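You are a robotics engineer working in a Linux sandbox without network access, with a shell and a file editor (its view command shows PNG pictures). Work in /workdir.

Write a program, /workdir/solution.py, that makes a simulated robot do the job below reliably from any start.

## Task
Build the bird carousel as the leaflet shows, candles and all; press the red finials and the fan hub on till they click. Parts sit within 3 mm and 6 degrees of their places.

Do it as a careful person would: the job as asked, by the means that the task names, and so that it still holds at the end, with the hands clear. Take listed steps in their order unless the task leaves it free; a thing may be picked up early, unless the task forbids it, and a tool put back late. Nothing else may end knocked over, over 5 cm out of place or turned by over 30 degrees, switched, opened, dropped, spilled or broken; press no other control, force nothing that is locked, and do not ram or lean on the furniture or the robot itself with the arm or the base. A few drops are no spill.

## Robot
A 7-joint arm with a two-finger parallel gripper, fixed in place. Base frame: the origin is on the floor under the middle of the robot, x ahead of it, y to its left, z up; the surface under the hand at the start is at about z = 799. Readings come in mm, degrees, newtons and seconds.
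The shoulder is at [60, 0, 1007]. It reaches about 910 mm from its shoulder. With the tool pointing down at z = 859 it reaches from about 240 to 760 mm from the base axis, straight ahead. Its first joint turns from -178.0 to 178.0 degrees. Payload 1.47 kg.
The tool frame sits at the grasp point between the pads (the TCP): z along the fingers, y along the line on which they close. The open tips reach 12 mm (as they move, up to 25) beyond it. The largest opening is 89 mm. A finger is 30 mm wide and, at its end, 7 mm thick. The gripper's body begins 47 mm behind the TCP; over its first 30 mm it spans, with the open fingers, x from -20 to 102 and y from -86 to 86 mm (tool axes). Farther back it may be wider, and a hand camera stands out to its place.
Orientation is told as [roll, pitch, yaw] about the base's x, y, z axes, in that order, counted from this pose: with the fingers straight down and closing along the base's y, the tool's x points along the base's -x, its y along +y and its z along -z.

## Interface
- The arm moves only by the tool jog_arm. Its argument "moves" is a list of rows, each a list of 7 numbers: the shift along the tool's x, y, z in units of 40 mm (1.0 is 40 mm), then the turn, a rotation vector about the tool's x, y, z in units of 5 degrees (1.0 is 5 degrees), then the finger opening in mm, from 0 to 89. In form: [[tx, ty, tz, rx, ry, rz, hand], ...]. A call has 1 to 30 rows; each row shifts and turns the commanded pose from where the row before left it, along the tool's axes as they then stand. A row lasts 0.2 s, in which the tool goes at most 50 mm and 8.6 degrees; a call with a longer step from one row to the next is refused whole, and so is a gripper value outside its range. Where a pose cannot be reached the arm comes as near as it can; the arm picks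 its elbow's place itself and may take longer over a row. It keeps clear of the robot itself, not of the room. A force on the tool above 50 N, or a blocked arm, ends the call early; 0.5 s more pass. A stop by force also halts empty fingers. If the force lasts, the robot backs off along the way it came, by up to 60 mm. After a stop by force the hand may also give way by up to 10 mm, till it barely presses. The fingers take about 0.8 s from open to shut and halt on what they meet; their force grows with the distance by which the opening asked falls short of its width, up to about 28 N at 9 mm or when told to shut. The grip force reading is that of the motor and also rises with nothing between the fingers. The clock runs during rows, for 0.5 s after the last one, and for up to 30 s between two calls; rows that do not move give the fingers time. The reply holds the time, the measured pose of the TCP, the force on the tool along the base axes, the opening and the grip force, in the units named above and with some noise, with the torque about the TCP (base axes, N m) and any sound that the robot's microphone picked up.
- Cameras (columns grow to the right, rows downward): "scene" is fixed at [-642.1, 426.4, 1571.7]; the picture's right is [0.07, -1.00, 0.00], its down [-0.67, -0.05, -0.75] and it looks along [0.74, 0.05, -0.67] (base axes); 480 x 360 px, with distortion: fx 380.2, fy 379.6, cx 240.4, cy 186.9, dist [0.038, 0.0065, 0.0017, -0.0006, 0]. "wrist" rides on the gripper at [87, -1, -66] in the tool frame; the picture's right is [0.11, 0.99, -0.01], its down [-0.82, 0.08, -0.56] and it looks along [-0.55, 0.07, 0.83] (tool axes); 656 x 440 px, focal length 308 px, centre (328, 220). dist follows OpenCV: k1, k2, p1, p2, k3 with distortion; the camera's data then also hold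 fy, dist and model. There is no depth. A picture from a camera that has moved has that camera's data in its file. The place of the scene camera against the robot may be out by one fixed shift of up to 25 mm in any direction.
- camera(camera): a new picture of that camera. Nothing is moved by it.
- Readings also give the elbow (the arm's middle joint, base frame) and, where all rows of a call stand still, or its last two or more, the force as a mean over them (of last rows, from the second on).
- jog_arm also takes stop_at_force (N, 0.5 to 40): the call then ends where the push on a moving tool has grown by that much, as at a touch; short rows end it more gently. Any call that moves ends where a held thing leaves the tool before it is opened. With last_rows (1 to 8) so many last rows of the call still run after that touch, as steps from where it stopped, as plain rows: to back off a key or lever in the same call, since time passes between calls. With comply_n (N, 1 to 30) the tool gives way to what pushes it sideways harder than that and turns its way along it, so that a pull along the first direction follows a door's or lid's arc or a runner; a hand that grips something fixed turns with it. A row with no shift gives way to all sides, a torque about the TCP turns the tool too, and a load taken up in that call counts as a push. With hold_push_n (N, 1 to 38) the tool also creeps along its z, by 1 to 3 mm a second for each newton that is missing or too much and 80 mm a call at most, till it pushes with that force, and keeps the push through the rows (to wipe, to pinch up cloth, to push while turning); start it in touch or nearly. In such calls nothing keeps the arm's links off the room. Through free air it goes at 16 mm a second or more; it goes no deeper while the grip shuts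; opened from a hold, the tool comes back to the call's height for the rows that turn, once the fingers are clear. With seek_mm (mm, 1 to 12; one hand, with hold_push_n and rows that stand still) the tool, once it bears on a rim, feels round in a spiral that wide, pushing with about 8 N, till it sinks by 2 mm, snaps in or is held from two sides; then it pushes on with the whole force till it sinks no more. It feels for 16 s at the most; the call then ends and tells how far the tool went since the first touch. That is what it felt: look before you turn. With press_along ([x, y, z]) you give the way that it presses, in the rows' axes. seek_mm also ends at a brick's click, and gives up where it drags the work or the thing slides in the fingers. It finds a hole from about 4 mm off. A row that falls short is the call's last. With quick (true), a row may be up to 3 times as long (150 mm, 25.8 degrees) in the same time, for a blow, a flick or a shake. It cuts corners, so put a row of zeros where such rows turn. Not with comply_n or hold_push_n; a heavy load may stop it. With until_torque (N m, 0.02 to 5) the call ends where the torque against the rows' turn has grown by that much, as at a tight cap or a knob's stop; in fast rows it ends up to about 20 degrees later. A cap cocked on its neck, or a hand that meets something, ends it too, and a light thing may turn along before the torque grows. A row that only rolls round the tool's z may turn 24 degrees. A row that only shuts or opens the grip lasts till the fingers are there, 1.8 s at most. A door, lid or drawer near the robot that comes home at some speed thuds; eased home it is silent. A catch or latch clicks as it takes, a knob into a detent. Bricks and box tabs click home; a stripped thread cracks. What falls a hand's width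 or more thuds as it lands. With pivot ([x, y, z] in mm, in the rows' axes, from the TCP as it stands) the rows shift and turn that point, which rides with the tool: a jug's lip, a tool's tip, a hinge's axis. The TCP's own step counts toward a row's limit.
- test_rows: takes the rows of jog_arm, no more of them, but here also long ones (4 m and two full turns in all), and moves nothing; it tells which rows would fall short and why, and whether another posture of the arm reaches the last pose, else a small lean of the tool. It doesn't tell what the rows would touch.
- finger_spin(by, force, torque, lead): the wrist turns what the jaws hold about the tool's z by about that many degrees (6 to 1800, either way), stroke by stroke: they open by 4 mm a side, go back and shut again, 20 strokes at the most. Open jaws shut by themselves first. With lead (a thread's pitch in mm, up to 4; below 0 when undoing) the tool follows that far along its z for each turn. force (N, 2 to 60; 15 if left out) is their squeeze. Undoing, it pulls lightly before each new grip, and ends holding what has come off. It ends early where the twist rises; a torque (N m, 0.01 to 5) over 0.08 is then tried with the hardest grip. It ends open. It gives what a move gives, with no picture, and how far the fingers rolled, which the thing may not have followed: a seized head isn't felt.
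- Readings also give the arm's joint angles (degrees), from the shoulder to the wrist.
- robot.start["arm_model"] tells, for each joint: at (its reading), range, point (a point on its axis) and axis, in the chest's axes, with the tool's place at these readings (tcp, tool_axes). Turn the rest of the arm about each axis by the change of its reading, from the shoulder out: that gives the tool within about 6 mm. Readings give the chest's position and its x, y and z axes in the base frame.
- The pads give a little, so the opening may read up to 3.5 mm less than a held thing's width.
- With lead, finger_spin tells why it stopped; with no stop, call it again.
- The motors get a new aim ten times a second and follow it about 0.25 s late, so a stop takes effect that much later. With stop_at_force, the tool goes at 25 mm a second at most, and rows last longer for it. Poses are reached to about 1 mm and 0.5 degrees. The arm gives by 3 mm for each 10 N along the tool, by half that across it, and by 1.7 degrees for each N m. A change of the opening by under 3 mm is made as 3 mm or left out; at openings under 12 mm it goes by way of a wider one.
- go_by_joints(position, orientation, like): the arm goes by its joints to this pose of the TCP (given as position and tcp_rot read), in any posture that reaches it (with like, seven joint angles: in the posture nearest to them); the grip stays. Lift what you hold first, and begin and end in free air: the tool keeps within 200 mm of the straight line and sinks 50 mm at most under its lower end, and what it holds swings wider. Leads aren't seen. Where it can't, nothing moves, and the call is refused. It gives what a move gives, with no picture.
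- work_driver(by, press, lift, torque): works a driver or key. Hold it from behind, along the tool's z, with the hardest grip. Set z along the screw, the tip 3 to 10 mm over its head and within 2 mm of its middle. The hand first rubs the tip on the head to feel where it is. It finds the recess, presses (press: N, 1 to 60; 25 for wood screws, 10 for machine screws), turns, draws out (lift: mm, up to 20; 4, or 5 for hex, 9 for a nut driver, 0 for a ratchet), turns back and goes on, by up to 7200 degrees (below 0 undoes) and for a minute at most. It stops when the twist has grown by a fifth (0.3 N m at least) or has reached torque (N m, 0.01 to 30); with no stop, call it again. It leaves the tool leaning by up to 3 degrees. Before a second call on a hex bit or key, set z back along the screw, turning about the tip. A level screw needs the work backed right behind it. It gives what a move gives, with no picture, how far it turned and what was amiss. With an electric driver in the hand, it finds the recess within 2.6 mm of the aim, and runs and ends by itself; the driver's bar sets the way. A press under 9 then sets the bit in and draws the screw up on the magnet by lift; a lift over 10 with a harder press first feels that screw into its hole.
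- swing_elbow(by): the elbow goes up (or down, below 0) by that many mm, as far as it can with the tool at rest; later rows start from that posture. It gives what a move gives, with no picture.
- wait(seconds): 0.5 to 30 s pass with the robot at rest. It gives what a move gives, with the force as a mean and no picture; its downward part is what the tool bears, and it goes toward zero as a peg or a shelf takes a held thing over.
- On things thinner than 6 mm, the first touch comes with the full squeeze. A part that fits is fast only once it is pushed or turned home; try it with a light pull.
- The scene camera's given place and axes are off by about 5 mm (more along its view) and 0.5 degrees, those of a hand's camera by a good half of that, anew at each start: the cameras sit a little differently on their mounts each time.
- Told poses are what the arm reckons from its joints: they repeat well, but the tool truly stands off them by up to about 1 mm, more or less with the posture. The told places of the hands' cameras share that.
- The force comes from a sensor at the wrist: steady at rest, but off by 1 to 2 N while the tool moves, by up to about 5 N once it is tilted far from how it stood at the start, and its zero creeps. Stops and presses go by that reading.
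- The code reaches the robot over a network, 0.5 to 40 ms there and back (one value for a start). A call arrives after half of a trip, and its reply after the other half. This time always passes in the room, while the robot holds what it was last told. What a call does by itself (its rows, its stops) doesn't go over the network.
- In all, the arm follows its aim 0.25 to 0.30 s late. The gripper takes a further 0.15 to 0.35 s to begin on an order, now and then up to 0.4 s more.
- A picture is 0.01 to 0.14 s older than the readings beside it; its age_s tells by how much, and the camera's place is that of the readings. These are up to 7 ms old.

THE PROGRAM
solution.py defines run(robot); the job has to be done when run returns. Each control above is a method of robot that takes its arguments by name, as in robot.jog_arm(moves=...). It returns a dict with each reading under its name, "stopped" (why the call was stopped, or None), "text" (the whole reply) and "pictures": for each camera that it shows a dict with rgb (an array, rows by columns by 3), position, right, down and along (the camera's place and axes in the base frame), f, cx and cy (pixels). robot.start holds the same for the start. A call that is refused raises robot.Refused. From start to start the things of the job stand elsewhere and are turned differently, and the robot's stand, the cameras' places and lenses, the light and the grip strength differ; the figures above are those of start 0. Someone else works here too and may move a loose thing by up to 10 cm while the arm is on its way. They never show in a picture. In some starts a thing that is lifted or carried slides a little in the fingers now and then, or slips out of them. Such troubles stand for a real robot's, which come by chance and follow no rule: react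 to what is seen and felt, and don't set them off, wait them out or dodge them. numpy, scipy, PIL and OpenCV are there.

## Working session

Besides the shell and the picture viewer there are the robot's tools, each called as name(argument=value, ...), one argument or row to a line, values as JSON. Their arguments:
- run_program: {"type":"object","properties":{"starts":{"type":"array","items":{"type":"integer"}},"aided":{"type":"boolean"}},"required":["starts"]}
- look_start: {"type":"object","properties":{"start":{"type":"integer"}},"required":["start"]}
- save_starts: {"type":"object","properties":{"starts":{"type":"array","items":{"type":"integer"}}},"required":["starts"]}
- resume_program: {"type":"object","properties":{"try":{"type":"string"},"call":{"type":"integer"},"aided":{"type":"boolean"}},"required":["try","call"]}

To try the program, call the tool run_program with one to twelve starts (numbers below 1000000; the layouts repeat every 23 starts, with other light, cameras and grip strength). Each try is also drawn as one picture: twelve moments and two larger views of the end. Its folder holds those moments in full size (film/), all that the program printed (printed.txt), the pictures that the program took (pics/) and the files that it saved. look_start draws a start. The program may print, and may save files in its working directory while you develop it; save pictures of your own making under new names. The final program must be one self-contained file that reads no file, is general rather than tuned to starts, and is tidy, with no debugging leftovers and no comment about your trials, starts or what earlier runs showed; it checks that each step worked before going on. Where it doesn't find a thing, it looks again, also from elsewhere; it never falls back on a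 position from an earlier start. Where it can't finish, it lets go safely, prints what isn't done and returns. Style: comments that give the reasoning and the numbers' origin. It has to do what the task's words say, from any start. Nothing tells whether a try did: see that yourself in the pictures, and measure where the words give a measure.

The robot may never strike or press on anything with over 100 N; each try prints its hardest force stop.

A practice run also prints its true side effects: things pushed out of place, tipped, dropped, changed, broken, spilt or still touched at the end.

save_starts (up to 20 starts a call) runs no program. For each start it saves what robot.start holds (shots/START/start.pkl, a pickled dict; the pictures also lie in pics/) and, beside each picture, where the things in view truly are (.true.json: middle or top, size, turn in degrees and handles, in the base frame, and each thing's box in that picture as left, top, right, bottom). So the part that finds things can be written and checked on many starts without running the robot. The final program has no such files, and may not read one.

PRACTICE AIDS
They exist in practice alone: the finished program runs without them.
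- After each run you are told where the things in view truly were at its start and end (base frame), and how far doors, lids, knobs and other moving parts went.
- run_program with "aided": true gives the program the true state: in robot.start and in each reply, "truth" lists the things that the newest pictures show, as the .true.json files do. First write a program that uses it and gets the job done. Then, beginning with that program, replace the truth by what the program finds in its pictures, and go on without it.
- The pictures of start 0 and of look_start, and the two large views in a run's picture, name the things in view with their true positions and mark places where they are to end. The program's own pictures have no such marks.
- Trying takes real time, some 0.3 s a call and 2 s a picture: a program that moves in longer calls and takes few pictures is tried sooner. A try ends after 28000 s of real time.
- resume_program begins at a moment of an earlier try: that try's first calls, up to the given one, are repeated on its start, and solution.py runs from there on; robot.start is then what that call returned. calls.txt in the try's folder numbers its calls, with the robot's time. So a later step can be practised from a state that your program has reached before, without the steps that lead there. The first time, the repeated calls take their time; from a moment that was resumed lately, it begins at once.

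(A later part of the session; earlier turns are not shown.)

```bash
cd /workdir && cat src/c_vision.py
```

```text
# ---------------------------------------------------------------------------------------------
# Seeing: known shapes are laid over the edges in the hand camera's pictures
# ---------------------------------------------------------------------------------------------

def told_camera(picture):
    axes = np.column_stack([picture['right'], picture['down'], picture['along']])
    return pose(Rotation.from_matrix(axes).as_matrix(), picture['position'])


def nudge(x):
    """A small motion: three shifts and a rotation vector in degrees."""
    return shift(x[:3]) @ spin(np.radians(x[3:6]))


def sample(image, pixels, how=cv2.INTER_LINEAR):
    return cv2.remap(image, pixels.astype(np.float32), None, how, borderMode=cv2.BORDER_REPLICATE)


class View:
    """A picture of the hand camera; `mount_error` takes the told camera pose to the true one."""

    def __init__(self, picture, tool, opening, mount_error=np.eye(4), held=None):
        self.told, self.tool = told_camera(picture), tool
        self.focal = picture['f']
        self.centre = np.array([picture['cx'], picture['cy']]) - 0.5
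        rgb = picture['rgb'].astype(np.float32) / 255
        self.size = np.array(rgb.shape[1::-1])
        self.lab = cv2.GaussianBlur(cv2.cvtColor(rgb, cv2.COLOR_RGB2Lab), (0, 0), 0.7)
        self.light = cv2.GaussianBlur(cv2.pow(rgb, 2.2), (0, 0), 0.6)
        self.fingers = [block(*box, turn(Z, side)) for box in finger_boxes(opening) for side in (0, 180)]
        self.in_front = [Body('fingers', Shape(self.fingers), tool)] + ([held] if held else [])
        self.correct(mount_error)

    def correct(self, mount_error):
        self.pose = self.told @ mount_error
        self.eye, self.back = self.pose[:3, 3], inv(self.pose)
        covered = np.zeros(self.lab.shape[:2], np.uint8)
        for corners, _ in self.fingers:
            self.paint(covered, apply(self.tool, corners), 1)
        # 1 where the picture shows the room, 0 on the fingers and (by replication) beyond its border.
        self.clear = 1 - cv2.dilate(covered, np.ones((15, 15)))
        self.clear[[0, -1]] = self.clear[:, [0, -1]] = 0

    def project(self, points):
        p = apply(self.back, points)
        return p[..., :2] / np.maximum(p[..., 2:], 1) * self.focal + self.centre

    def paint(self, image, points, value):
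        corners = np.clip(self.project(points), -5000, 5000).astype(np.int32)
        cv2.fillConvexPoly(image, cv2.convexHull(corners), value)

    def inside(self, pixels, margin=3):
        return np.all((pixels > margin) & (pixels < self.size - 1 - margin), -1)

    def cells(self, pixels):
        u, v = np.moveaxis(np.clip(pixels + 0.5, 0, self.size - 1).astype(int), -1, 0)
        return v, u

    def shows(self, points):
        return self.clear[self.cells(self.project(points))] > 0

    def grain(self, point):
        """Millimetres per pixel at a point."""
        return max(apply(self.back, point)[2], 50) / self.focal

    def contour(self, body, others=None, step=2.5, creases=True):
        """The body's visible edge points, a step of pixels apart: (points, outward, weights), body frame."""
        grain = self.grain(body.middle)
        _, _, points, outward, rim = body.shape.outline(apply(inv(body.pose), self.eye), step * grain, creases)
        world = apply(body.pose, points)
        keep = self.inside(self.project(world))
        if others is not None:
            # Points right beside something in front are dropped too: its edge would pass for theirs.
            aside = 2.5 * grain * outward @ body.pose[:3, :3].T
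            for other in (*self.in_front, *others):
                k = np.flatnonzero(keep)
                probes = np.vstack([world[k], world[k] + aside[k]])
                keep[k] = ~other.hides(self.eye, probes).reshape(2, -1).any(0)
        return points[keep], outward[keep], np.where(rim[keep], 1.0, 0.4)

    def traces(self, T, points, outward):
        """Contour points at pose T: their places, their pixels and the contour's normals in the picture."""
        world = apply(T, points)
        return world, self.project(world), unit((outward @ (self.back @ T)[:3, :3].T)[:, :2])

    def slopes(self, world, pixels, normals):
        """Pixels that each point moves along its normal for a millimetre along each base axis."""
        depth = apply(self.back, world)[:, 2:]
        along = -np.sum(normals * (pixels - self.centre), 1)
        return np.c_[normals * self.focal, along] / np.maximum(depth, 1) @ self.back[:3, :3]

    def edges_near(self, pixels, normals, reach):
        """Offset along each normal to the likeliest edge, and how clear that edge is (0 to 1)."""
        steps = np.arange(-int(2 * reach) - 2, int(2 * reach) + 2.1, 0.5)
        lines = pixels[:, None] + steps[:, None] * normals[:, None]
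        sideways = normals[:, None, ::-1] * (-1, 1)

        def contrast(image):
            profile = sum(sample(image, lines + k * sideways, cv2.INTER_CUBIC) for k in (-1.2, 0, 1.2)) / 3
            return norm(profile[:, 2:] - profile[:, :-2])

        seen, steps, rows = contrast(self.lab), steps[1:-1], np.arange(len(pixels))
        peaks = seen[:, 1:-1] * (seen[:, 1:-1] >= np.maximum(seen[:, 2:], seen[:, :-2]))
        clarity = np.clip((peaks - 1) / 4, 0, 1)        # wood grain and noise stay near 1 Lab unit a pixel
        best = np.argmax(clarity * np.exp(-steps[1:-1] ** 2 / (2 * reach ** 2)), 1)
        clarity, best = clarity[rows, best], best + 1
        # A lens blurs light, not gamma-coded values: only in linear light is an edge where it truly is.
        linear = contrast(self.light)
        for _ in range(2):
            best = np.clip(best + np.argmax([linear[rows, best + k] for k in (-1, 0, 1)], 0) - 1, 1, len(steps) - 2)
        a, b, c = (linear[rows, best + k] for k in (-1, 0, 1))
        return steps[best] + np.clip(0.25 * (a - c) / np.minimum(a - 2 * b + c, -1e-9), -0.5, 0.5), clarity

    def ridges(self):
        """For eight directions, how clearly an edge across it passes near each pixel (0 to 255)."""
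        gx, gy = (cv2.Sobel(self.lab, -1, k, 1 - k, scale=1 / 8) for k in (1, 0))
        xx, xy, yy = (cv2.GaussianBlur(cv2.transform(g, np.ones((1, 3))), (0, 0), 0.7)
                      for g in (gx * gx, gx * gy, gy * gy))
        across = [np.sqrt(np.abs(c * c * xx + 2 * c * s * xy + s * s * yy))
                  for c, s, _ in (heading(22.5 * k).tolist() for k in range(8))]
        maps = [np.clip((across[k] - across[k - 4] - 0.7) * 80, 0, 255).astype(np.uint8) for k in range(8)]
        return np.array([cv2.GaussianBlur(cv2.dilate(m, np.ones((3, 3))), (0, 0), 1) for m in maps])

    def stencil(self, body):
        """A few dozen pixels on the body's contour, and the direction of each for `ridges`."""
        step = max(2.0, body.shape.radius / self.grain(body.middle) / 10)
        _, pixels, normals = self.traces(body.pose, *self.contour(body, None, step, False)[:2])
        return pixels, np.round(bearing(normals.T) / 22.5).astype(int) % 8


class Chart(View):
    """Pictures laid together on a level plane, as if seen from far above."""

    CELL = 2.0

    def __init__(self, views, middle, radius):
        far = 1e5
        self.pose = frame(-Z, X, middle + far * Z)
        self.eye, self.back, self.focal = self.pose[:3, 3], inv(self.pose), far / self.CELL
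        half = int(radius / self.CELL)
        self.centre, self.size = np.full(2, half), np.full(2, 2 * half + 1)
        self.plane = np.array([X * self.CELL, -Y * self.CELL, middle + half * self.CELL * (Y - X)])
        self.views = views
        total, weights = 0, 1e-12
        for view in views:
            # The most nearly upright view of each spot is least wrong for things off the plane.
            du, dv = np.float32((np.arange(self.size[0]) - self.project(view.eye)[:, None]) * self.CELL / 100)
            weight = self.lay(view, view.clear) * cv2.pow(1 + du ** 2 + dv[:, None] ** 2, -4)
            total, weights = total + self.lay(view, view.lab) * weight[..., None], weights + weight
        self.lab, self.clear = total / weights[..., None], np.uint8(weights > 1e-11)

    def places(self, u, v):
        return np.stack([u, v, np.ones_like(u)], -1) @ self.plane

    def lay(self, view, image):
        """An image of the view's, as it falls on the chart's plane."""
        rays = self.plane @ view.back[:3, :3].T + np.outer(Z, view.back[:3, 3])
        lens = np.array([view.focal * X, view.focal * Y, [*view.centre, 1]])
        return cv2.warpPerspective(image, (rays @ lens).T, tuple(self.size.tolist()),
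                                   flags=cv2.INTER_LINEAR | cv2.WARP_INVERSE_MAP)

    def agreement(self, bounds, width):
        """0 to 1: how far the views agree that a patch of this width has a colour within the bounds."""
        votes = sum(self.lay(view, np.float32(coloured(view.lab, bounds) * view.clear)) for view in self.views)
        share = votes / (sum(self.lay(view, view.clear) for view in self.views) + np.float32(0.3))
        return np.minimum(1.7 * cv2.blur(share, (1 + 2 * int(width / 2 / self.CELL),) * 2), 1)

    def scan(self, body):
        """Share of the contour on edges, with the body's middle moved to each pixel in turn."""
        pixels, directions = self.stencil(body)
        n = self.size[0]
        total = np.zeros((n, n), np.uint16)
        for (u, v), k in zip(np.round(pixels - self.project(body.middle)).astype(int), directions):
            total[max(-v, 0):n - v, max(-u, 0):n - u] += self.ridges[k, max(v, 0):n + v, max(u, 0):n + u]
        return total / np.float32(255 * len(pixels))


def sweep(body, views, offsets):
    """Share of the body's contour that lies on edges, for each of many small shifts of the body."""
    hits, count = np.zeros(len(offsets)), np.zeros(len(offsets))
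    for view in views:
        pixels, directions = view.stencil(body)
        cells = view.cells(pixels + (view.project(body.middle + offsets) - view.project(body.middle))[:, None])
        clear = view.clear[cells]
        hits += np.sum(view.ridges[(directions, *cells)] * clear, 1) / 255
        count += clear.sum(1)
    return hits / (count + 5)


def lattice(radius, step, heights=(0,)):
    ticks = np.arange(-int(radius / step), int(radius / step) + 1) * step
    offsets = np.array(list(itertools.product(ticks, ticks, heights)), float)
    return offsets[norm(offsets[:, :2]) <= radius]


def fit(body, views, others, slack, axes=None, reaches=(5, 3, 2, 1.3, 1, 1), start=None):
    """Pull the body's contour onto the edges. Returns the pose and the share of contour that matched.

    `slack` tells how far the pose may be off (mm, degrees) along and about `axes`; by default these
    are the base's axes at the body's middle. The search narrows through `reaches` (pixels).
    """
    axes = shift(body.middle) if axes is None else axes
    stiffness = 1 / np.maximum(np.array(slack, float), 1e-3) ** 2
    T, match = body.pose if start is None else start, 0.0
    for reach in reaches:
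        moved = inv(axes) @ T @ inv(body.pose) @ axes
        pivot = (axes @ moved)[:3, 3]
        rows, gaps, weights, possible = [], [], [], 8.0
        for view in views:
            points, outward, weight = view.contour(body.moved(T), others)
            if len(points) < 4:
                continue
            world, pixels, normals = view.traces(T, points, outward)
            gap, clarity = view.edges_near(pixels, normals, reach)
            slope = view.slopes(world, pixels, normals)
            rows.append(np.c_[slope @ axes[:3, :3], np.radians(np.cross(world - pivot, slope)) @ axes[:3, :3]])
            gaps.append(gap)
            weights.append(weight * clarity)
            possible += weight.sum()
        if not rows:
            return T, 0.0
        J, gap, weight = np.vstack(rows), np.concatenate(gaps), np.concatenate(weights)
        so_far = np.r_[moved[:3, 3], np.degrees(rotvec(moved))]
        x = np.zeros(6)
        for _ in range(3):
            # Neighbouring points err alike, so each counts as if it were only good to `reach` pixels.
            w = weight / (1 + (2 * (gap - J @ x) / reach) ** 2) / reach ** 2
            x = np.linalg.solve(J.T @ (J * w[:, None]) + np.diag(stiffness), J.T @ (w * gap) - stiffness * so_far)
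        here = pose(axes[:3, :3], pivot)
        T = here @ nudge(x) @ inv(here) @ T
        match = np.sum(weight * np.exp(-(gap - J @ x) ** 2)) / possible
    return T, match


def calibrate(T, scale, views):
    """Fit the base's pose, the kit's scale and the camera's mounting error to views from all round it."""
    error = np.zeros(6)
    # The camera's told place is good to 3 mm and 0.3 degrees; the base lies flat.
    stiffness = 1 / np.array([20, 20, 20, 20, 0.1, 3, 3, 3, 0.3, 0.3, 0.3]) ** 2
    for reach in (8, 7, 6, 5, 4, 3, 3, 2, 2, 1.5, 1, 1, 1):
        base = Body('base', Shape(SOLIDS['base'], scale), T)
        rows, gaps, weights, possible = [], [], [], 0
        for view in views:
            view.correct(nudge(error))
            points, outward, weight = view.contour(base, [])
            world, pixels, normals = view.traces(T, points, outward)
            gap, clarity = view.edges_near(pixels, normals, reach)
            slope, arm, R = view.slopes(world, pixels, normals), world - T[:3, 3], view.pose[:3, :3]
            rows.append(np.c_[slope, np.radians(np.cross(arm, slope)[:, 2]), np.sum(arm * slope, 1),
                              -slope @ R, -np.radians(np.cross(world - view.eye, slope)) @ R])
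            gaps.append(gap)
            # The plate's rounded rim shows differently in each light; the sockets' rims are crisp.
            weights.append(weight * clarity * np.where((norm(points[:, :2]) > 80.5 * scale) & (reach < 3), 0.05, 1))
            possible += weight.sum()
        J, gap, weight = np.vstack(rows), np.concatenate(gaps), np.concatenate(weights)
        x = np.zeros(11)
        for _ in range(3):
            w = weight / (1 + (2 * (gap - J @ x) / reach) ** 2) / reach ** 2
            x = np.linalg.solve(J.T @ (J * w[:, None]) + np.diag(stiffness),
                                J.T @ (w * gap) - stiffness * np.r_[np.zeros(5), error])
        T, scale, error = shift(x[:3]) @ T @ turn(Z, x[3]), scale * (1 + x[4]), error + x[5:]
    return T, scale, nudge(error), np.sum(weight * np.exp(-(gap - J @ x) ** 2)) / possible
```

```bash
cd /workdir && cat src/d_find.py src/e_arm.py
```

```text
# ---------------------------------------------------------------------------------------------
# Finding things
# ---------------------------------------------------------------------------------------------

# Wide bounds on lightness, hue and saturation (Lab). Colours shift with the light and the camera,
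# and the table may share them, so they only rule places out; the edges decide.
PALE = ((45, 48, 0.08), (101, 115, 0.54))
DARK = ((8, 5, 0.2), (58, 90, 1.1))
RED = ((15, 0, 0.58), (68, 52, 2))
BLUE = ((20, -120, 0.2), (80, -55, 1))
BROWN = ((25, 5, 0.2), (78, 95, 1))
COLOURS = {'base': DARK, 'turntable': PALE, 'bird': BLUE, 'candle': RED, 'pillar': DARK, 'bridge': PALE,
           'finial': RED, 'hub': DARK, 'vane': PALE, 'rack': BROWN, 'board': BROWN}


def coloured(lab, bounds):
    light, a, b = np.moveaxis(lab, -1, 0)
    tone = np.stack([light, bearing((a, b)), np.hypot(a, b) / (light + 16)], -1)
    return np.all((tone > bounds[0]) & (tone < bounds[1]), -1)


def peaks(score, spacing, count):
    """(u, v) of the highest spots of a map, the highest first."""
    score = np.float32(score)
    for _ in range(count):
        _, best, _, (u, v) = cv2.minMaxLoc(score)
        if best > 0.2:
            yield u, v
            cv2.circle(score, (u, v), spacing, 0, -1)


def nearest_views(views, point, count):
    showing = [view for view in views if view.inside(view.project(point))]
    return sorted(showing, key=lambda view: norm(view.eye - point) + 200 * (not view.shows(point)))[:count]


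def find_base(views, middle, radius):
    """A first guess at the base's pose and the kit's scale."""
    chart = Chart(views, middle + PLATE_TOP * Z, radius)
    dark = cv2.blur(np.float32(coloured(chart.lab, DARK)), (55, 55))
    discs = {scale: chart.scan(Body('base', Shape(SOLIDS['base'][:1], scale), shift(middle))) * dark
             for scale in np.arange(0.88, 1.14, 0.03)}
    guesses = []
    for u, v in peaks(np.max(list(discs.values()), 0), 30, 3):
        scale = max(discs, key=lambda k: discs[k][v, u])
        shape, place = Shape(SOLIDS['base'], scale), chart.places(u, v) - PLATE_TOP * Z
        near, offsets = nearest_views(views, place, 4), lattice(4, 2, range(-21, 22, 3))
        for yaw in range(0, 180, 4):
            scores = sweep(Body('base', shape, shift(place) @ turn(Z, yaw)), near, offsets)
            guesses.append((scores.max(), shift(place + offsets[scores.argmax()]) @ turn(Z, yaw), scale))
    return max(guesses, key=lambda guess: guess[0])[1:]


# How each kind comes to rest: (turn from upright, height of its lowest point over the table, the
# turn about the vertical after which it looks the same again, or 0 if it is round).
UPRIGHT, LYING = np.eye(4), turn(Y, 90)
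USUAL_RESTS = {
    'rack': [(UPRIGHT, 0, 180)], 'board': [(UPRIGHT, 0, 180)], 'base': [(UPRIGHT, 0, 180)],
    'turntable': [(UPRIGHT, 2, 0), (turn(Y, 22), 0, 360)],
    'pillar': [(UPRIGHT, 5, 0)], 'candle': [(UPRIGHT, 4, 0)], 'bird': [(UPRIGHT, 0, 360)],
    'bridge': [(UPRIGHT, 0, 180)], 'hub': [(UPRIGHT, 0, 60)], 'finial': [(LYING, 0, 360), (UPRIGHT, 0, 0)],
    'vane': [(UPRIGHT, BOARD_TOP - VANE_PEG, 360)] + [
        (turn(Y, pitch) @ turn(X, roll), 0, 360) for roll, pitch in ((-35, 12), (-80, -8), (90, -10), (131, 0), (168, 0))]}
FALLEN_RESTS = {
    'turntable': [(turn(Y, 107), 0, 360)], 'pillar': [(LYING, 0, 360)], 'candle': [(LYING, 0, 360)],
    'bird': [(turn(X, 90), 0, 360), (turn(X, -90), 0, 360)], 'bridge': [(turn(X, 90), 0, 180)],
    'hub': [(turn(X, 180), 0, 0), (LYING, 0, 360)]}


def set_down(shape, T, place):
    """The pose T, moved so that the shape's middle is over `place` and its lowest point level with it."""
    T = pose(T[:3, :3], -T[:3, :3] @ shape.middle)
    return shift(place - Z * apply(T, shape.corners)[:, 2].min()) @ T


def colour_share(body, views, others):
    """How much of the body's visible surface has a colour that its kind may have."""
    points, normals = body.shape.skin(np.sqrt(body.shape.areas.sum() / 150))
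    points, normals = apply(body.pose, points), normals @ body.pose[:3, :3].T
    fitting = [np.zeros(2)]
    for view in views:
        seen = points[(angle(view.eye - points, normals) < 60) & view.shows(points)]
        for other in others:
            seen = seen[~other.hides(view.eye, seen)]
        fitting.append(coloured(view.lab[view.cells(view.project(seen))], COLOURS[body.kind]))
    return np.concatenate(fitting).mean()


def overlap(a, b):
    """Whether two bodies claim the same room."""
    if norm(a.middle - b.middle) > a.shape.radius + b.shape.radius:
        return False
    return np.mean(cKDTree(b.points).query(a.points, distance_upper_bound=5)[0] < 5) > 0.4


class Atlas:
    """Charts of a round patch of the table at any height, made as they are needed."""

    def __init__(self, views, middle, radius):
        self.views, self.middle, self.radius, self.charts = views, middle, radius, {}

    def at(self, z):
        level = 6 * round((z - self.middle[2]) / 6)
        if level not in self.charts:
            self.charts[level] = Chart(self.views, self.middle + level * Z, self.radius + 130)
        return self.charts[level]


def search(kind, shape, rests, count, atlas, others):
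    """Up to `count` bodies of a kind that rest on the atlas's patch and are not among `others`.

    Every rest and turn is tried at every spot of a chart; the best spots are then tried in the
    pictures themselves, and the best of those are fitted.
    """
    middle, flat = atlas.middle, atlas.at(atlas.middle[2])
    patch = norm(flat.places(*np.indices(flat.size)) - middle) < atlas.radius
    guesses, maps = [], []
    for tilt, lift, period in rests:
        body = Body(kind, shape, set_down(shape, tilt, middle + lift * Z))
        chart = atlas.at(np.median(apply(body.pose, flat.contour(body, creases=False)[0])[:, 2]))
        width = min(shape.high[:2] - shape.low[:2]) / 3
        colour = chart.agreement(COLOURS[kind], width) * patch
        if shape.high[2] * tilt[2, 2] > 8 * width:      # a rod on end shows little from above
            colour *= atlas.at(body.middle[2]).agreement(COLOURS[kind], width)
        for yaw in np.linspace(0, period, 1 + int(np.radians(period) * max(shape.radius, 25) / 7), endpoint=False):
            guesses.append(body.moved(about(middle, turn(Z, yaw)) @ body.pose))
            maps.append(np.uint8(chart.scan(guesses[-1]) * colour * 255))
    maps, spots, offsets = np.array(maps), [], lattice(5, 1.6)
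    for u, v in peaks(maps.max(0) / 255, 4 + int(min(shape.radius, 30) / 5), 12 + 3 * count):
        place = flat.places(u, v)
        views, trials = nearest_views(atlas.views, place, 4), []
        for k in np.argsort(255 - maps[:, v, u])[:3 * len(rests)]:
            body = guesses[k].moved(shift(place - middle) @ guesses[k].pose)
            scores = sweep(body, views, offsets)
            trials.append((scores.max(), body.moved(shift(offsets[scores.argmax()]) @ body.pose)))
            if trials[0][0] < 0.35:
                break
        spots.append((sorted(trials, key=lambda trial: -trial[0])[:len(rests)], views))
    fitted, found = [], []
    for trials, views in sorted(spots, key=lambda spot: -spot[0][0][0])[:2 * count + 3]:
        for _, body in trials:
            lean = 10 if kind == 'vane' else 1          # a vane may lean on its board
            T, match = fit(body, views, others, (5, 5, lean, lean, lean, 15), reaches=(4, 3, 2, 1.5, 1))
            fitted.append((match * np.sqrt(colour_share(body.moved(T), views, others)), body.moved(T)))
    for score, body in sorted(fitted, key=lambda pair: -pair[0]):
        if score > RECOGNISED and not any(overlap(body, other) for other in others + found):
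            body.score = score
            found.append(body)
    return found[:count]


def find_table_edge(views, inland, outside):
    """A frame on the table's edge between two places, with its x pointing onto the table."""
    best = (0, None)
    distances, along = np.arange(90, norm(inland - outside), 2.0), np.arange(-450, 451, 20)
    for yaw in bearing(inland - outside) + np.arange(-30, 30.1, 0.5):
        T = shift(inland) @ turn(Z, yaw)
        lines = apply(T, along[:, None] * Y - distances[:, None, None] * X)
        hits, count = 0, 20
        for view in views:
            cells = view.cells(view.project(lines))
            direction = round(bearing(view.back[:3, :3] @ T[:3, 0]) / 22.5) % 8
            hits += np.sum(view.ridges[direction][cells] * view.clear[cells], 1)
            count += view.clear[cells].sum(1)
        if max(hits / count) > best[0]:
            best = max(hits / count), T @ shift(-distances[np.argmax(hits / count)] * X)
    return best[1]


def bare_table(view, colour):
    """Which pixels show bare table: wide, smooth regions of the table's colour, in light or in shade."""
    lab = cv2.GaussianBlur(view.lab, (0, 0), 1.2)
    shade = (lab[..., 0] + 16) / (colour[0] + 16)
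    tint = (lab[..., 1] + 1j * lab[..., 2]) / (colour[1] + 1j * colour[2]) / shade
    leeway = np.where(view.light[..., 0] > 0.93, 1.7, 1)       # overexposed red bends the colour
    alike = (abs(np.angle(tint, deg=True)) < 12 * leeway) & (abs(abs(tint) - 1) < 0.35 * leeway) & (shade > 0.5)
    slope = np.hypot(*(norm(cv2.Sobel(lab, -1, k, 1 - k, scale=1 / 8)) for k in (1, 0)))
    smooth = cv2.erode(np.uint8(alike & (slope < 1.8)), np.ones((3, 3)))
    _, regions, stats, _ = cv2.connectedComponentsWithStats(smooth, connectivity=4)
    return (smooth * view.clear > 0) & (stats[regions, cv2.CC_STAT_AREA] > 2500)


def find_clutter(views, edge, known):
    """Points round whatever else stands on the table: the room that no sight of bare table passes through."""
    cell, top = 5, 280          # the leaflet's stand, the tallest thing about, is 250 mm high
    ground = apply(edge, np.arange(15, 750, cell)[:, None, None] * X + np.arange(-750, 750, cell)[:, None] * Y)
    colour = np.median(np.vstack([view.lab[view.cells(view.project(ground))][view.shows(ground)] for view in views]), 0)
    votes = []
    for view in views:
        telling = view.clear.copy()
        for body in known:
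            view.paint(telling, apply(body.pose, body.shape.corners), 0)
        view.paint(telling, apply(edge, [(8, -2000, 0), (8, 2000, 0), (-2000, 0, 0)]), 0)
        # A sight of table outweighs three of something unknown; known things and the floor count a
        # little against clutter, and the shadows beside them not at all.
        votes.append(np.where(bare_table(view, colour), -3.2, cv2.erode(telling, np.ones((17, 17))))
                     - 0.6 * (view.clear > telling))
    solid = np.zeros((*ground.shape[:2], top // cell), bool)
    standing = np.ones(ground.shape[:2], bool)
    for k in range(1, top // cell):
        total = sum(vote[view.cells(view.project(ground[standing] + k * cell * Z))] for view, vote in zip(views, votes))
        standing[standing] = total >= (0 if k > 1 else 0.5)
        solid[..., k] = ndimage.binary_opening(standing, np.ones((2, 2)))
    # Grain and stains give low specks; real things reach 20 mm somewhere.
    solid = ndimage.binary_propagation(solid & (np.arange(top // cell) * cell >= 20), mask=solid)
    i, j, k = np.nonzero(solid & ~ndimage.binary_erosion(solid))
    return ground[i, j] + np.outer(k * cell, Z)


# ---------------------------------------------------------------------------------------------
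# The arm
# ---------------------------------------------------------------------------------------------

FINGERS_DOWN = np.diag([-1.0, 1, -1])           # the tool's axes at roll, pitch and yaw 0


class Trouble(Exception):
    """A step did not work out; the caller looks again and decides how to go on."""


class Kinematics:
    """The arm's own model, for judging poses before going there."""

    def __init__(self, start):
        model, chest = start['arm_model'], pose(np.transpose(start['chest axes']), start['chest position'])
        self.zero, self.limits = np.array(model['at']), np.transpose(model['range'])
        self.points, self.axes = apply(chest, model['point']), unit(model['axis'] @ chest[:3, :3].T)
        self.crosses = np.cross(np.eye(3), self.axes[:, None])
        self.tool = chest @ frame(model['tool_axes'][2], model['tool_axes'][0], model['tcp'])
        self.shoulder = self.points[0]

    def forward(self, joints):
        """For rows of joint angles: the tool poses, a point on each joint's axis, and the axes."""
        turned = np.radians(joints - self.zero)[..., None, None]
        chain = np.tile(np.eye(4), (len(joints), 7, 1, 1))
        chain[..., :3, :3] += np.sin(turned) * self.crosses + (1 - np.cos(turned)) * (self.crosses @ self.crosses)
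        chain[..., :3, 3] = self.points - (chain[..., :3, :3] @ self.points[..., None])[..., 0]
        for j in range(1, 7):
            chain[:, j] = chain[:, j - 1] @ chain[:, j]
        points, axes = ((chain[..., :3, :3] @ v[..., None])[..., 0] for v in (self.points, self.axes))
        return chain[:, 6] @ self.tool, points + chain[..., :3, 3], axes

    def solve(self, tools, seeds):
        """Joint angles for each tool pose, and whether they reach it. The third joint keeps its seed."""
        tools, joints = np.asarray(tools), np.zeros((len(tools), 7)) + seeds
        for _ in range(30):
            now, points, axes = self.forward(joints)
            # Lengths are scaled by 300 mm, about one link, to weigh as much as radians.
            error = np.c_[(tools - now)[:, :3, 3] / 300,
                          Rotation.from_matrix(tools[:, :3, :3] @ now[:, :3, :3].swapaxes(1, 2)).as_rotvec()]
            J = np.concatenate([np.cross(axes, now[:, None, :3, 3] - points) / 300, axes], 2)
            J[:, 2] = 0
            step = np.degrees(J @ np.linalg.solve(J.swapaxes(1, 2) @ J + 1e-3 * np.eye(6), error[..., None]))[..., 0]
            step *= 25 / np.maximum(np.abs(step).max(1, keepdims=True), 25)
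            before, joints = joints, np.clip(joints + step, self.limits[0] + 6, self.limits[1] - 6)
            if np.abs(joints - before).max() < 0.05:
                break
        return joints, norm(error) < 0.004

    def strain(self, joints):
        """A cost for coming near a joint's limit, a straight elbow or a straight wrist."""
        spare = np.minimum(joints - self.limits[0], self.limits[1] - joints)
        near = np.concatenate([spare / 25, joints[..., 3:4] / 40, np.abs(joints[..., 5:6]) / 20], -1)
        return 4 * np.sum(np.clip(1 - near, 0, 1) ** 2, -1) + np.clip(np.abs(joints[..., 4]) - 90, 0, 90) / 90

    def follow(self, tools):
        """The easiest posture that reaches each of a few nearby poses: (cost, joints for each)."""
        facing = bearing(apply(tools[0], -250 * Z) - self.shoulder)
        seeds = [(facing, 0, 0, 100, 0, 70, roll) for roll in (-115, 0, 115)]
        firsts, reached = self.solve([tools[0]] * 3, seeds)
        best = np.inf, None
        for first in np.unique(firsts[reached].round(), axis=0):
            joints, reached = self.solve(tools, first)
            if reached.all() and np.abs(joints - first).max() < 70 and self.strain(joints).max() < best[0]:
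                best = self.strain(joints).max(), joints
        return best


class Arm:
    """The robot's controls, in terms of poses."""

    def __init__(self, robot):
        self.robot, self.opening, self.clicks = robot, WIDE_OPEN, 0
        self.note(robot.start)
        self.mount = inv(self.tool) @ told_camera(self.picture())

    def note(self, reply):
        rotation = Rotation.from_euler('xyz', reply['tcp_rot'], degrees=True).as_matrix() @ FINGERS_DOWN
        self.tool, self.joints = pose(rotation, reply['position']), np.array(reply['joint angles'])
        self.force, self.gap = np.array(reply['ft_force']), reply['finger_gap']
        self.clicks += 'click' in reply['text']
        return reply['stopped']

    def picture(self):
        return self.robot.camera(camera='wrist')['pictures']['wrist']

    def jog(self, *path, step=30, rest=0, **options):
        """Move in straight lines through the poses, `step` mm a row. Returns why it stopped, if it did."""
        rows, here = [], self.tool
        for there in path:
            distance, degrees = apart(here, there)
            count = 1 + int(max(distance / step, degrees / 6))
            marks = [between(here, there, t) for t in np.linspace(0, 1, count + 1)]
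            for row in (inv(a) @ b for a, b in zip(marks, marks[1:])):
                rows.append(np.r_[row[:3, 3] / 40, np.degrees(rotvec(row)) / 5, self.opening].tolist())
            here = there
        rows += [[0] * 6 + [self.opening]] * rest
        for k in range(0, len(rows), 30):
            stopped = self.note(self.robot.jog_arm(moves=rows[k:k + 30], **options))
            if stopped:
                return stopped
        return None

    def move(self, *path, **options):
        """Like jog, where nothing should be in the way."""
        stopped = self.jog(*path, **options)
        # Rows count from the commanded pose, which differs from the measured one after a push.
        if not stopped and max(apart(self.tool, path[-1])) > 1.5:
            stopped = self.jog(path[-1], **options)
        if stopped or max(apart(self.tool, path[-1])) > 2:
            raise Trouble(stopped or 'the arm fell short of a pose')

    def swing_to(self, tool, joints):
        angles = Rotation.from_matrix(tool[:3, :3] @ FINGERS_DOWN).as_euler('xyz', degrees=True)
        try:
            stopped = self.note(self.robot.go_by_joints(position=tool[:3, 3].tolist(), orientation=angles.tolist(),
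                                                        like=joints.tolist()))
        except self.robot.Refused as refusal:
            stopped = str(refusal)
        if stopped:
            raise Trouble(stopped)

    def grip(self, opening):
        self.opening = float(np.clip(opening, 0, WIDE_OPEN))
        return self.jog(rest=3)
```

```bash
cd /workdir && cat src/f_plan.py src/g_bench.py
```

```text
# ---------------------------------------------------------------------------------------------
# Planning: which grasp, and which way, leave the hand enough room
# ---------------------------------------------------------------------------------------------

Grasp = collections.namedtuple('Grasp', 'pose width cost')      # the tool's pose in the part's frame
Visit = collections.namedtuple('Visit', 'cost choice tool opening stops joints')

# Where a part may be pinched: (point, closing axis, width, how far the tips should reach past it, cost).
PINCHES = {
    'turntable': [(145.5 * Z, Y, 5.9, 5, 0), (74 * Z, Y, 14.8, 10, 0.5)],
    'bird': [(X + 23 * Z, Y, 16.8, 9, 0)],
    'candle': [(42 * Z, Y, 12.8, 12, 0)],
    'pillar': [(96 * Z, Y, 15.8, 16, 0)],
    'bridge': [(24 * X + 6 * Z, Y, 22, 4, 0), (38 * X + 6 * Z, Y, 22, 4, 1)],
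    'finial': [(10 * Z, Y, 18.6, 7, 0)],
    'hub': [(10 * Z, Y, 48, 7, 0)],
    'vane': [(15.5 * X + 7 * Z, Y, 9.7, 5, 0)]}
# The turns about its z that leave a part the same to the fingers.
ROUND = range(0, 360, 15)
SAME_TO_HOLD = {'bird': (0,), 'bridge': (0, 180), 'vane': (0,)}

# Clearances at which the hand's boxes (plate, rib, knuckle, links, camera, housing, housing, wrist)
# and a carried part are comfortable. The farther from the tips, the less exactly they are known.
COMFORT = np.array([3.5, 4, 7, 9, 12, 14, 20, 25, 12])
BACK_OFF = 65           # the hand looks at a part from this far behind the grasp


def grasps_for(shape, pinches, scale):
    """Every way of laying the pads over the pinch points that keeps the rest of the hand off the part."""
    grasps = []
    for point, axis, width, depth, cost in pinches:
        for side, pitch, deep, along in itertools.product((1, -1), range(0, 360, 15), (depth, depth / 2, 0), (0, -7, 7)):
            z = apply(turn(axis, pitch), np.cross(axis, X if axis[0] == 0 else Y))
            T = frame(z, np.cross(side * axis, z), point * scale) @ shift((along, 0, deep - tip_reach(width * scale)))
            if Room(shape.points, -np.inf).spare(T, width * scale + 1.2) > 0.1:
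                grasps.append(Grasp(T, width * scale, cost + 2.5 * (1 - deep / depth) ** 2 + abs(along) / 20))
    return grasps


class Room:
    """The table and a cloud of points that the hand must keep clear of."""

    def __init__(self, points, table):
        self.points, self.table = points, table

    def near(self, point, radius):
        return Room(self.points[norm(self.points - point) < radius], self.table)

    def spare(self, tool, opening, load=None):
        """The hand's least clearance as a share of what is comfortable; `load` is a box in the tool frame."""
        low, high = np.array(finger_boxes(opening) + HAND_BOXES + ([load] if load else []), np.float32).swapaxes(0, 1)
        gaps = apply(tool, (low + high) / 2)[:, 2] - (high - low) / 2 @ np.abs(tool[2, :3]) - self.table
        if gaps.min() > 0:
            x, y, z = np.float32(apply(inv(tool), self.points).T)
            y = np.abs(y)       # the hand is the same on both sides

            def outside(a, b):
                return np.max([a[0] - x, x - b[0], a[1] - y, y - b[1], a[2] - z, z - b[2]], 0)

            close = outside(low.min(0), high.max(0)) < 45
            x, y, z = x[close], y[close], z[close]
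            gaps = np.minimum(gaps, outside(low.T[..., None], high.T[..., None]).min(1, initial=np.inf))
        return np.min(gaps / COMFORT[:len(gaps)])

    def tightness(self, tools, opening):
        """A cost for the tightest of these poses; infinite if the hand would touch something."""
        least = 1.5
        for tool in tools:
            least = min(least, self.spare(tool, opening))
            if least < 0.2:
                return np.inf
        return 1.2 * (1 / least - 1 / 1.5)

    def clears_arm(self, links):
        """Whether the forearm and the wrist (at most 55 mm from their centre lines) stay clear."""
        spine = np.vstack([*np.linspace(links[:, 3], links[:, 4], 8), links[:, 6]])
        high = self.points[self.points[:, 2] > spine[:, 2].min() - 70]
        return spine[:, 2].min() > self.table + 75 and not np.any(cKDTree(spine).query(high)[0] < 70)


def lean_cost(tool):
    lean = angle(tool[:3, 2], -Z)
    return (lean / 50) ** 2 if lean < 72 else np.inf


class Planner:
    def __init__(self, kinematics, room):
        self.kinematics, self.room = kinematics, room

    def visit(self, tools, openings, rise, limit=np.inf):
        """The best of the (cost, choice, tool pose) to go down to, or None.

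        The hand must be able to come and go both along its fingers and straight up by `rise`.
        """
        ranked = []
        for cost, choice, tool in tools:
            cost += lean_cost(tool)
            if cost >= limit:
                continue
            room = self.room.near(apply(tool, -150 * Z), 330)
            way = [tool @ shift(-back * Z) for back in (0, 15, 35, BACK_OFF)]
            tight = room.tightness(way + [shift(up * Z) @ tool for up in (20, 45, rise)], openings[0])
            if cost + tight < limit:
                # Wider jaws forgive more, so take the widest that costs little room.
                opening = max(o for o in openings if o == openings[0] or room.tightness(way, o) < tight + 0.3)
                ranked.append(Visit(cost + tight + 0.3 * (opening == openings[0]), choice, tool, opening, None, None))
        best = None
        for option in sorted(ranked, key=lambda visit: visit.cost):
            if option.cost >= limit:
                break
            stops = [option.tool, option.tool @ shift(-BACK_OFF * Z), shift(rise * Z) @ option.tool]
            strain, joints = self.kinematics.follow(stops)
            if option.cost + strain < limit and self.room.clears_arm(self.kinematics.forward(joints)[1]):
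                best = option._replace(cost=option.cost + strain, stops=stops, joints=joints)
                limit = best.cost - 0.2
        return best

    def pair(self, grasps, takes, gives, rises):
        """The best (grasp, visit to take the part, visit to leave it), or None.

        `takes` and `gives` turn a grasp into lists of (cost, choice, tool pose).
        """
        ranked = []
        for grasp in grasps:
            ends = takes(grasp), gives(grasp)
            floors = [min((cost + lean_cost(tool) for cost, _, tool in end), default=np.inf) for end in ends]
            ranked.append((grasp.cost + sum(floors), floors[0], grasp, *ends))
        best, limit = None, 25
        for floor, take_floor, grasp, take, give in sorted(ranked, key=lambda entry: entry[0]):
            if floor >= limit:
                break
            give = self.visit(give, grasp.width + np.array([4, 8]), rises[1], limit - grasp.cost - take_floor)
            take = give and self.visit(take, grasp.width + np.array([5, 10, 18]), rises[0], limit - grasp.cost - give.cost)
            if take:
                best, limit = (grasp, take, give), 0.85 * (grasp.cost + take.cost + give.cost) - 0.2
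        return best

    def raised(self, tool, joints, level):
        """The pose above `tool` at the given height, drawn towards the robot if need be, and its joints."""
        inward = unit((self.kinematics.shoulder - tool[:3, 3]) * (1, 1, 0))
        up = max(level - tool[2, 3], 0)
        tools = [shift(up * (Z + pull * inward)) @ tool for pull in (0, 0.3, 0.6, 1, -0.5)]
        solved, reached = self.kinematics.solve(tools, joints)
        strain = np.where(reached, self.kinematics.strain(solved), np.inf) + np.arange(5)
        return (tools[strain.argmin()], solved[strain.argmin()]) if reached.any() else (tool, joints)

    def route(self, start, end, opening, load):
        """The lowest clear way between two (tool, joints): straight up, across by the joints, straight down."""
        high = Room(self.room.points + 25 * Z, self.room.table + 25)
        for level in self.room.table + np.arange(100, 501, 40):
            (first, a), (last, b) = self.raised(*start, level), self.raised(*end, level)
            joints = np.linspace(a, b, 3 + int(np.max(np.abs(b - a) / (2, 2, 3, 2, 5, 5, 10))))
            tools, links, _ = self.kinematics.forward(joints)
            ramps = [between(start[0], first, t) for t in (0.4, 0.7)] + [between(end[0], last, t) for t in (0.2, 0.4, 0.7)]
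            if (all(high.spare(tool, opening, load) > 1.2 for tool in tools) and self.room.clears_arm(links)
                    and all(self.room.spare(tool, opening) > 0.15 for tool in ramps)):
                # go_by_joints refuses a way that strays far from the straight line, so long arcs are split.
                pieces = 1 + int(max(abs(b[0] - a[0]) / 75, (min(first[2, 3], last[2, 3]) - tools[:, 2, 3].min()) / 40))
                marks = np.linspace(0, len(joints) - 1, pieces + 1).astype(int)[1:-1]
                return first, [(tools[k], joints[k]) for k in marks] + [(last, b)]
        raise Trouble('there is no clear way for the arm')


# ---------------------------------------------------------------------------------------------
# The bench: what is where, and moving about and looking without touching anything
# ---------------------------------------------------------------------------------------------

PARTS = {'turntable': 1, 'bird': 2, 'candle': 4, 'pillar': 2, 'bridge': 1, 'finial': 2, 'hub': 1, 'vane': 6}
TOLD_TABLE = 799        # from the robot's description; the true height is within 10 mm of it
RECOGNISED = 0.42       # real parts match on 45 to 90 % of their contour, look-alikes on under 40 %
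# (radius, bearing) from the shoulder of overlapping views from above, covering the arm's side of the table.
SURVEY = [(400, b) for b in (-5, 20, 45, 70, 95)] + [(600, b) for b in (85, 66, 47, 28, 9, -10)] + [(520, -26)]


class Bench:
    def __init__(self, robot):
        self.arm, self.kinematics = Arm(robot), Kinematics(robot.start)
        self.mount_error, self.table, self.scale = np.eye(4), TOLD_TABLE, 1.0
        self.shapes, self.bodies, self.built, self.clutter = {}, [], [], np.zeros((0, 3))
        self.base = self.edge = self.held = self.hold = None        # hold: the held part's pose in the tool frame
        self.overview = []
        self.column = self.kinematics.shoulder + Shape([lathe([(65, -250), (65, 60)])]).skin(15)[0]

    def all_of(self, kind):
        return [body for body in self.bodies if body.kind == kind]

    def besides(self, *parts):
        return [body for body in self.bodies if body not in (*parts, self.held)]

    def on_table(self, point):
        return np.array([point[0], point[1], self.table])

    def planner(self, *ignored):
        points = [self.clutter, self.column] + [body.points for body in self.besides(*ignored)]
        return Planner(self.kinematics, Room(np.vstack(points), self.table))

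    def look(self):
        picture = self.arm.picture()
        tool = told_camera(picture) @ inv(self.arm.mount)
        return View(picture, tool, self.arm.gap, self.mount_error, self.held and self.held.moved(tool @ self.hold))

    def aiming(self, target, distance, side, lean):
        """The tool pose that centres a target, with the camera on the given side (a bearing) of the hand.

        At a `lean` of 0 the fingers point straight down, at 33 the camera does.
        """
        T = turn(Z, side + 180) @ pose(FINGERS_DOWN) @ turn(Y, lean) @ pose(self.arm.mount[:3, :3])
        return shift(target - distance * T[:3, 2]) @ T @ inv(self.arm.mount)

    def load(self):
        """The box round the held part, in the tool frame."""
        if self.held is None:
            return None
        corners = apply(self.hold, self.held.shape.corners)
        corners = np.vstack([corners, corners * (1, -1, 1)])
        return corners.min(0), corners.max(0)

    def travel(self, tool, joints):
        arm = self.arm
        first, stops = self.planner().route((arm.tool, arm.joints), (tool, joints), max(arm.opening, arm.gap), self.load())
        if apart(arm.tool, first)[0] > 2:
            arm.move(first)
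        for stop in stops:
            arm.swing_to(*stop)
        arm.move(tool, rest=1)

    def look_at(self, target, distance, sides, leans):
        """A picture from the handiest of the given directions that leaves room, or None."""
        planner, options = self.planner(), []
        for side, lean in itertools.product(sides, leans):
            tool = self.aiming(target, distance, side, lean)
            if planner.room.spare(tool, self.arm.opening, self.load()) > 1.5:
                strain, joints = self.kinematics.follow([tool])
                if strain < 1.5:
                    options.append((strain + np.abs(joints[0] - self.arm.joints).max() / 100, tool, joints[0]))
        if not options:
            return None
        self.travel(*min(options, key=lambda option: option[0])[1:])
        return self.look()

    def overlook(self):
        """Picture the whole table from 400 mm up, where the fingers clear all that stands on it."""
        arm, foot = self.arm, self.on_table(self.kinematics.shoulder)
        arm.move(self.planner().raised(arm.tool, arm.joints, self.table + 330)[0])
        arm.opening, self.overview = WIDE_OPEN, []
        for radius, side in SURVEY:
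            tool = frame(-Z, heading(side + 90), foot + radius * heading(side) + 400 * Z) @ turn(Z, 180) @ inv(arm.mount)
            if not self.overview:
                arm.swing_to(tool, self.kinematics.follow([tool])[1][0])
            arm.move(tool, step=45, rest=1)
            self.overview.append(self.look())
        return self.atlas()

    def atlas(self):
        return Atlas(self.overview, self.on_table(self.kinematics.shoulder) + 380 * heading(40), 600)

    def calibrate(self, T, scale, views):
        T, self.scale, self.mount_error, match = calibrate(T, scale, views)
        if match < 0.3:
            raise Trouble('the base was not found')
        self.table = T[2, 3]
        self.shapes = {kind: Shape(solids, self.scale) for kind, solids in SOLIDS.items()}
        self.base = Body('base', self.shapes['base'], T)
        self.bodies, self.built = [self.base], [self.base]
        for view in self.overview + views:
            view.correct(self.mount_error)
        self.edge = find_table_edge(self.overview, T[:3, 3], self.on_table(self.kinematics.shoulder))

    def survey(self):
        """Find the base, calibrate the camera on it, then find the parts and the clutter."""
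        atlas = self.overlook()
        T, scale = find_base(self.overview, atlas.middle, 400)
        views = nearest_views(self.overview, T[:3, 3], 6)
        self.calibrate(T, scale, views)
        # The camera's place on the hand shows only when the hand turns and leans about a fixed thing.
        self.clutter = find_clutter(self.overview, self.edge, self.bodies)
        self.add_found(('turntable', 'candle', 'pillar'))
        facing, views = bearing(T[:3, 3] - self.kinematics.shoulder), views[:3]
        for side, lean in ((-130, 0), (-85, -15), (-45, 15), (0, -20), (45, 15), (85, -15), (130, 0)):
            for distance in (185, 230, 280):
                view = self.look_at(self.base.middle, distance, [facing + side], (lean,))
                if view:
                    views.append(view)
                    break
        self.calibrate(self.base.pose, self.scale, views)
        self.add_found((*PARTS, 'rack', 'board'))
        self.clutter = find_clutter(self.overview, self.edge, self.bodies)

    def add_found(self, kinds):
        whole = self.atlas()
        for kind in kinds:
            # Planks and furniture look much like the boards, so these are sought round what stands in them.
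            lead = {'pillar': 'candle', 'rack': 'candle', 'board': 'vane'}.get(kind)
            places = [body.pose[:3, 3] for body in self.all_of(lead) if body.pose[2, 2] > 0.99]
            atlas = Atlas(self.overview, self.on_table(np.mean(places, 0)), 110) if places else whole
            self.bodies += search(kind, self.shapes[kind], USUAL_RESTS[kind], PARTS.get(kind, 1), atlas, self.bodies)
```

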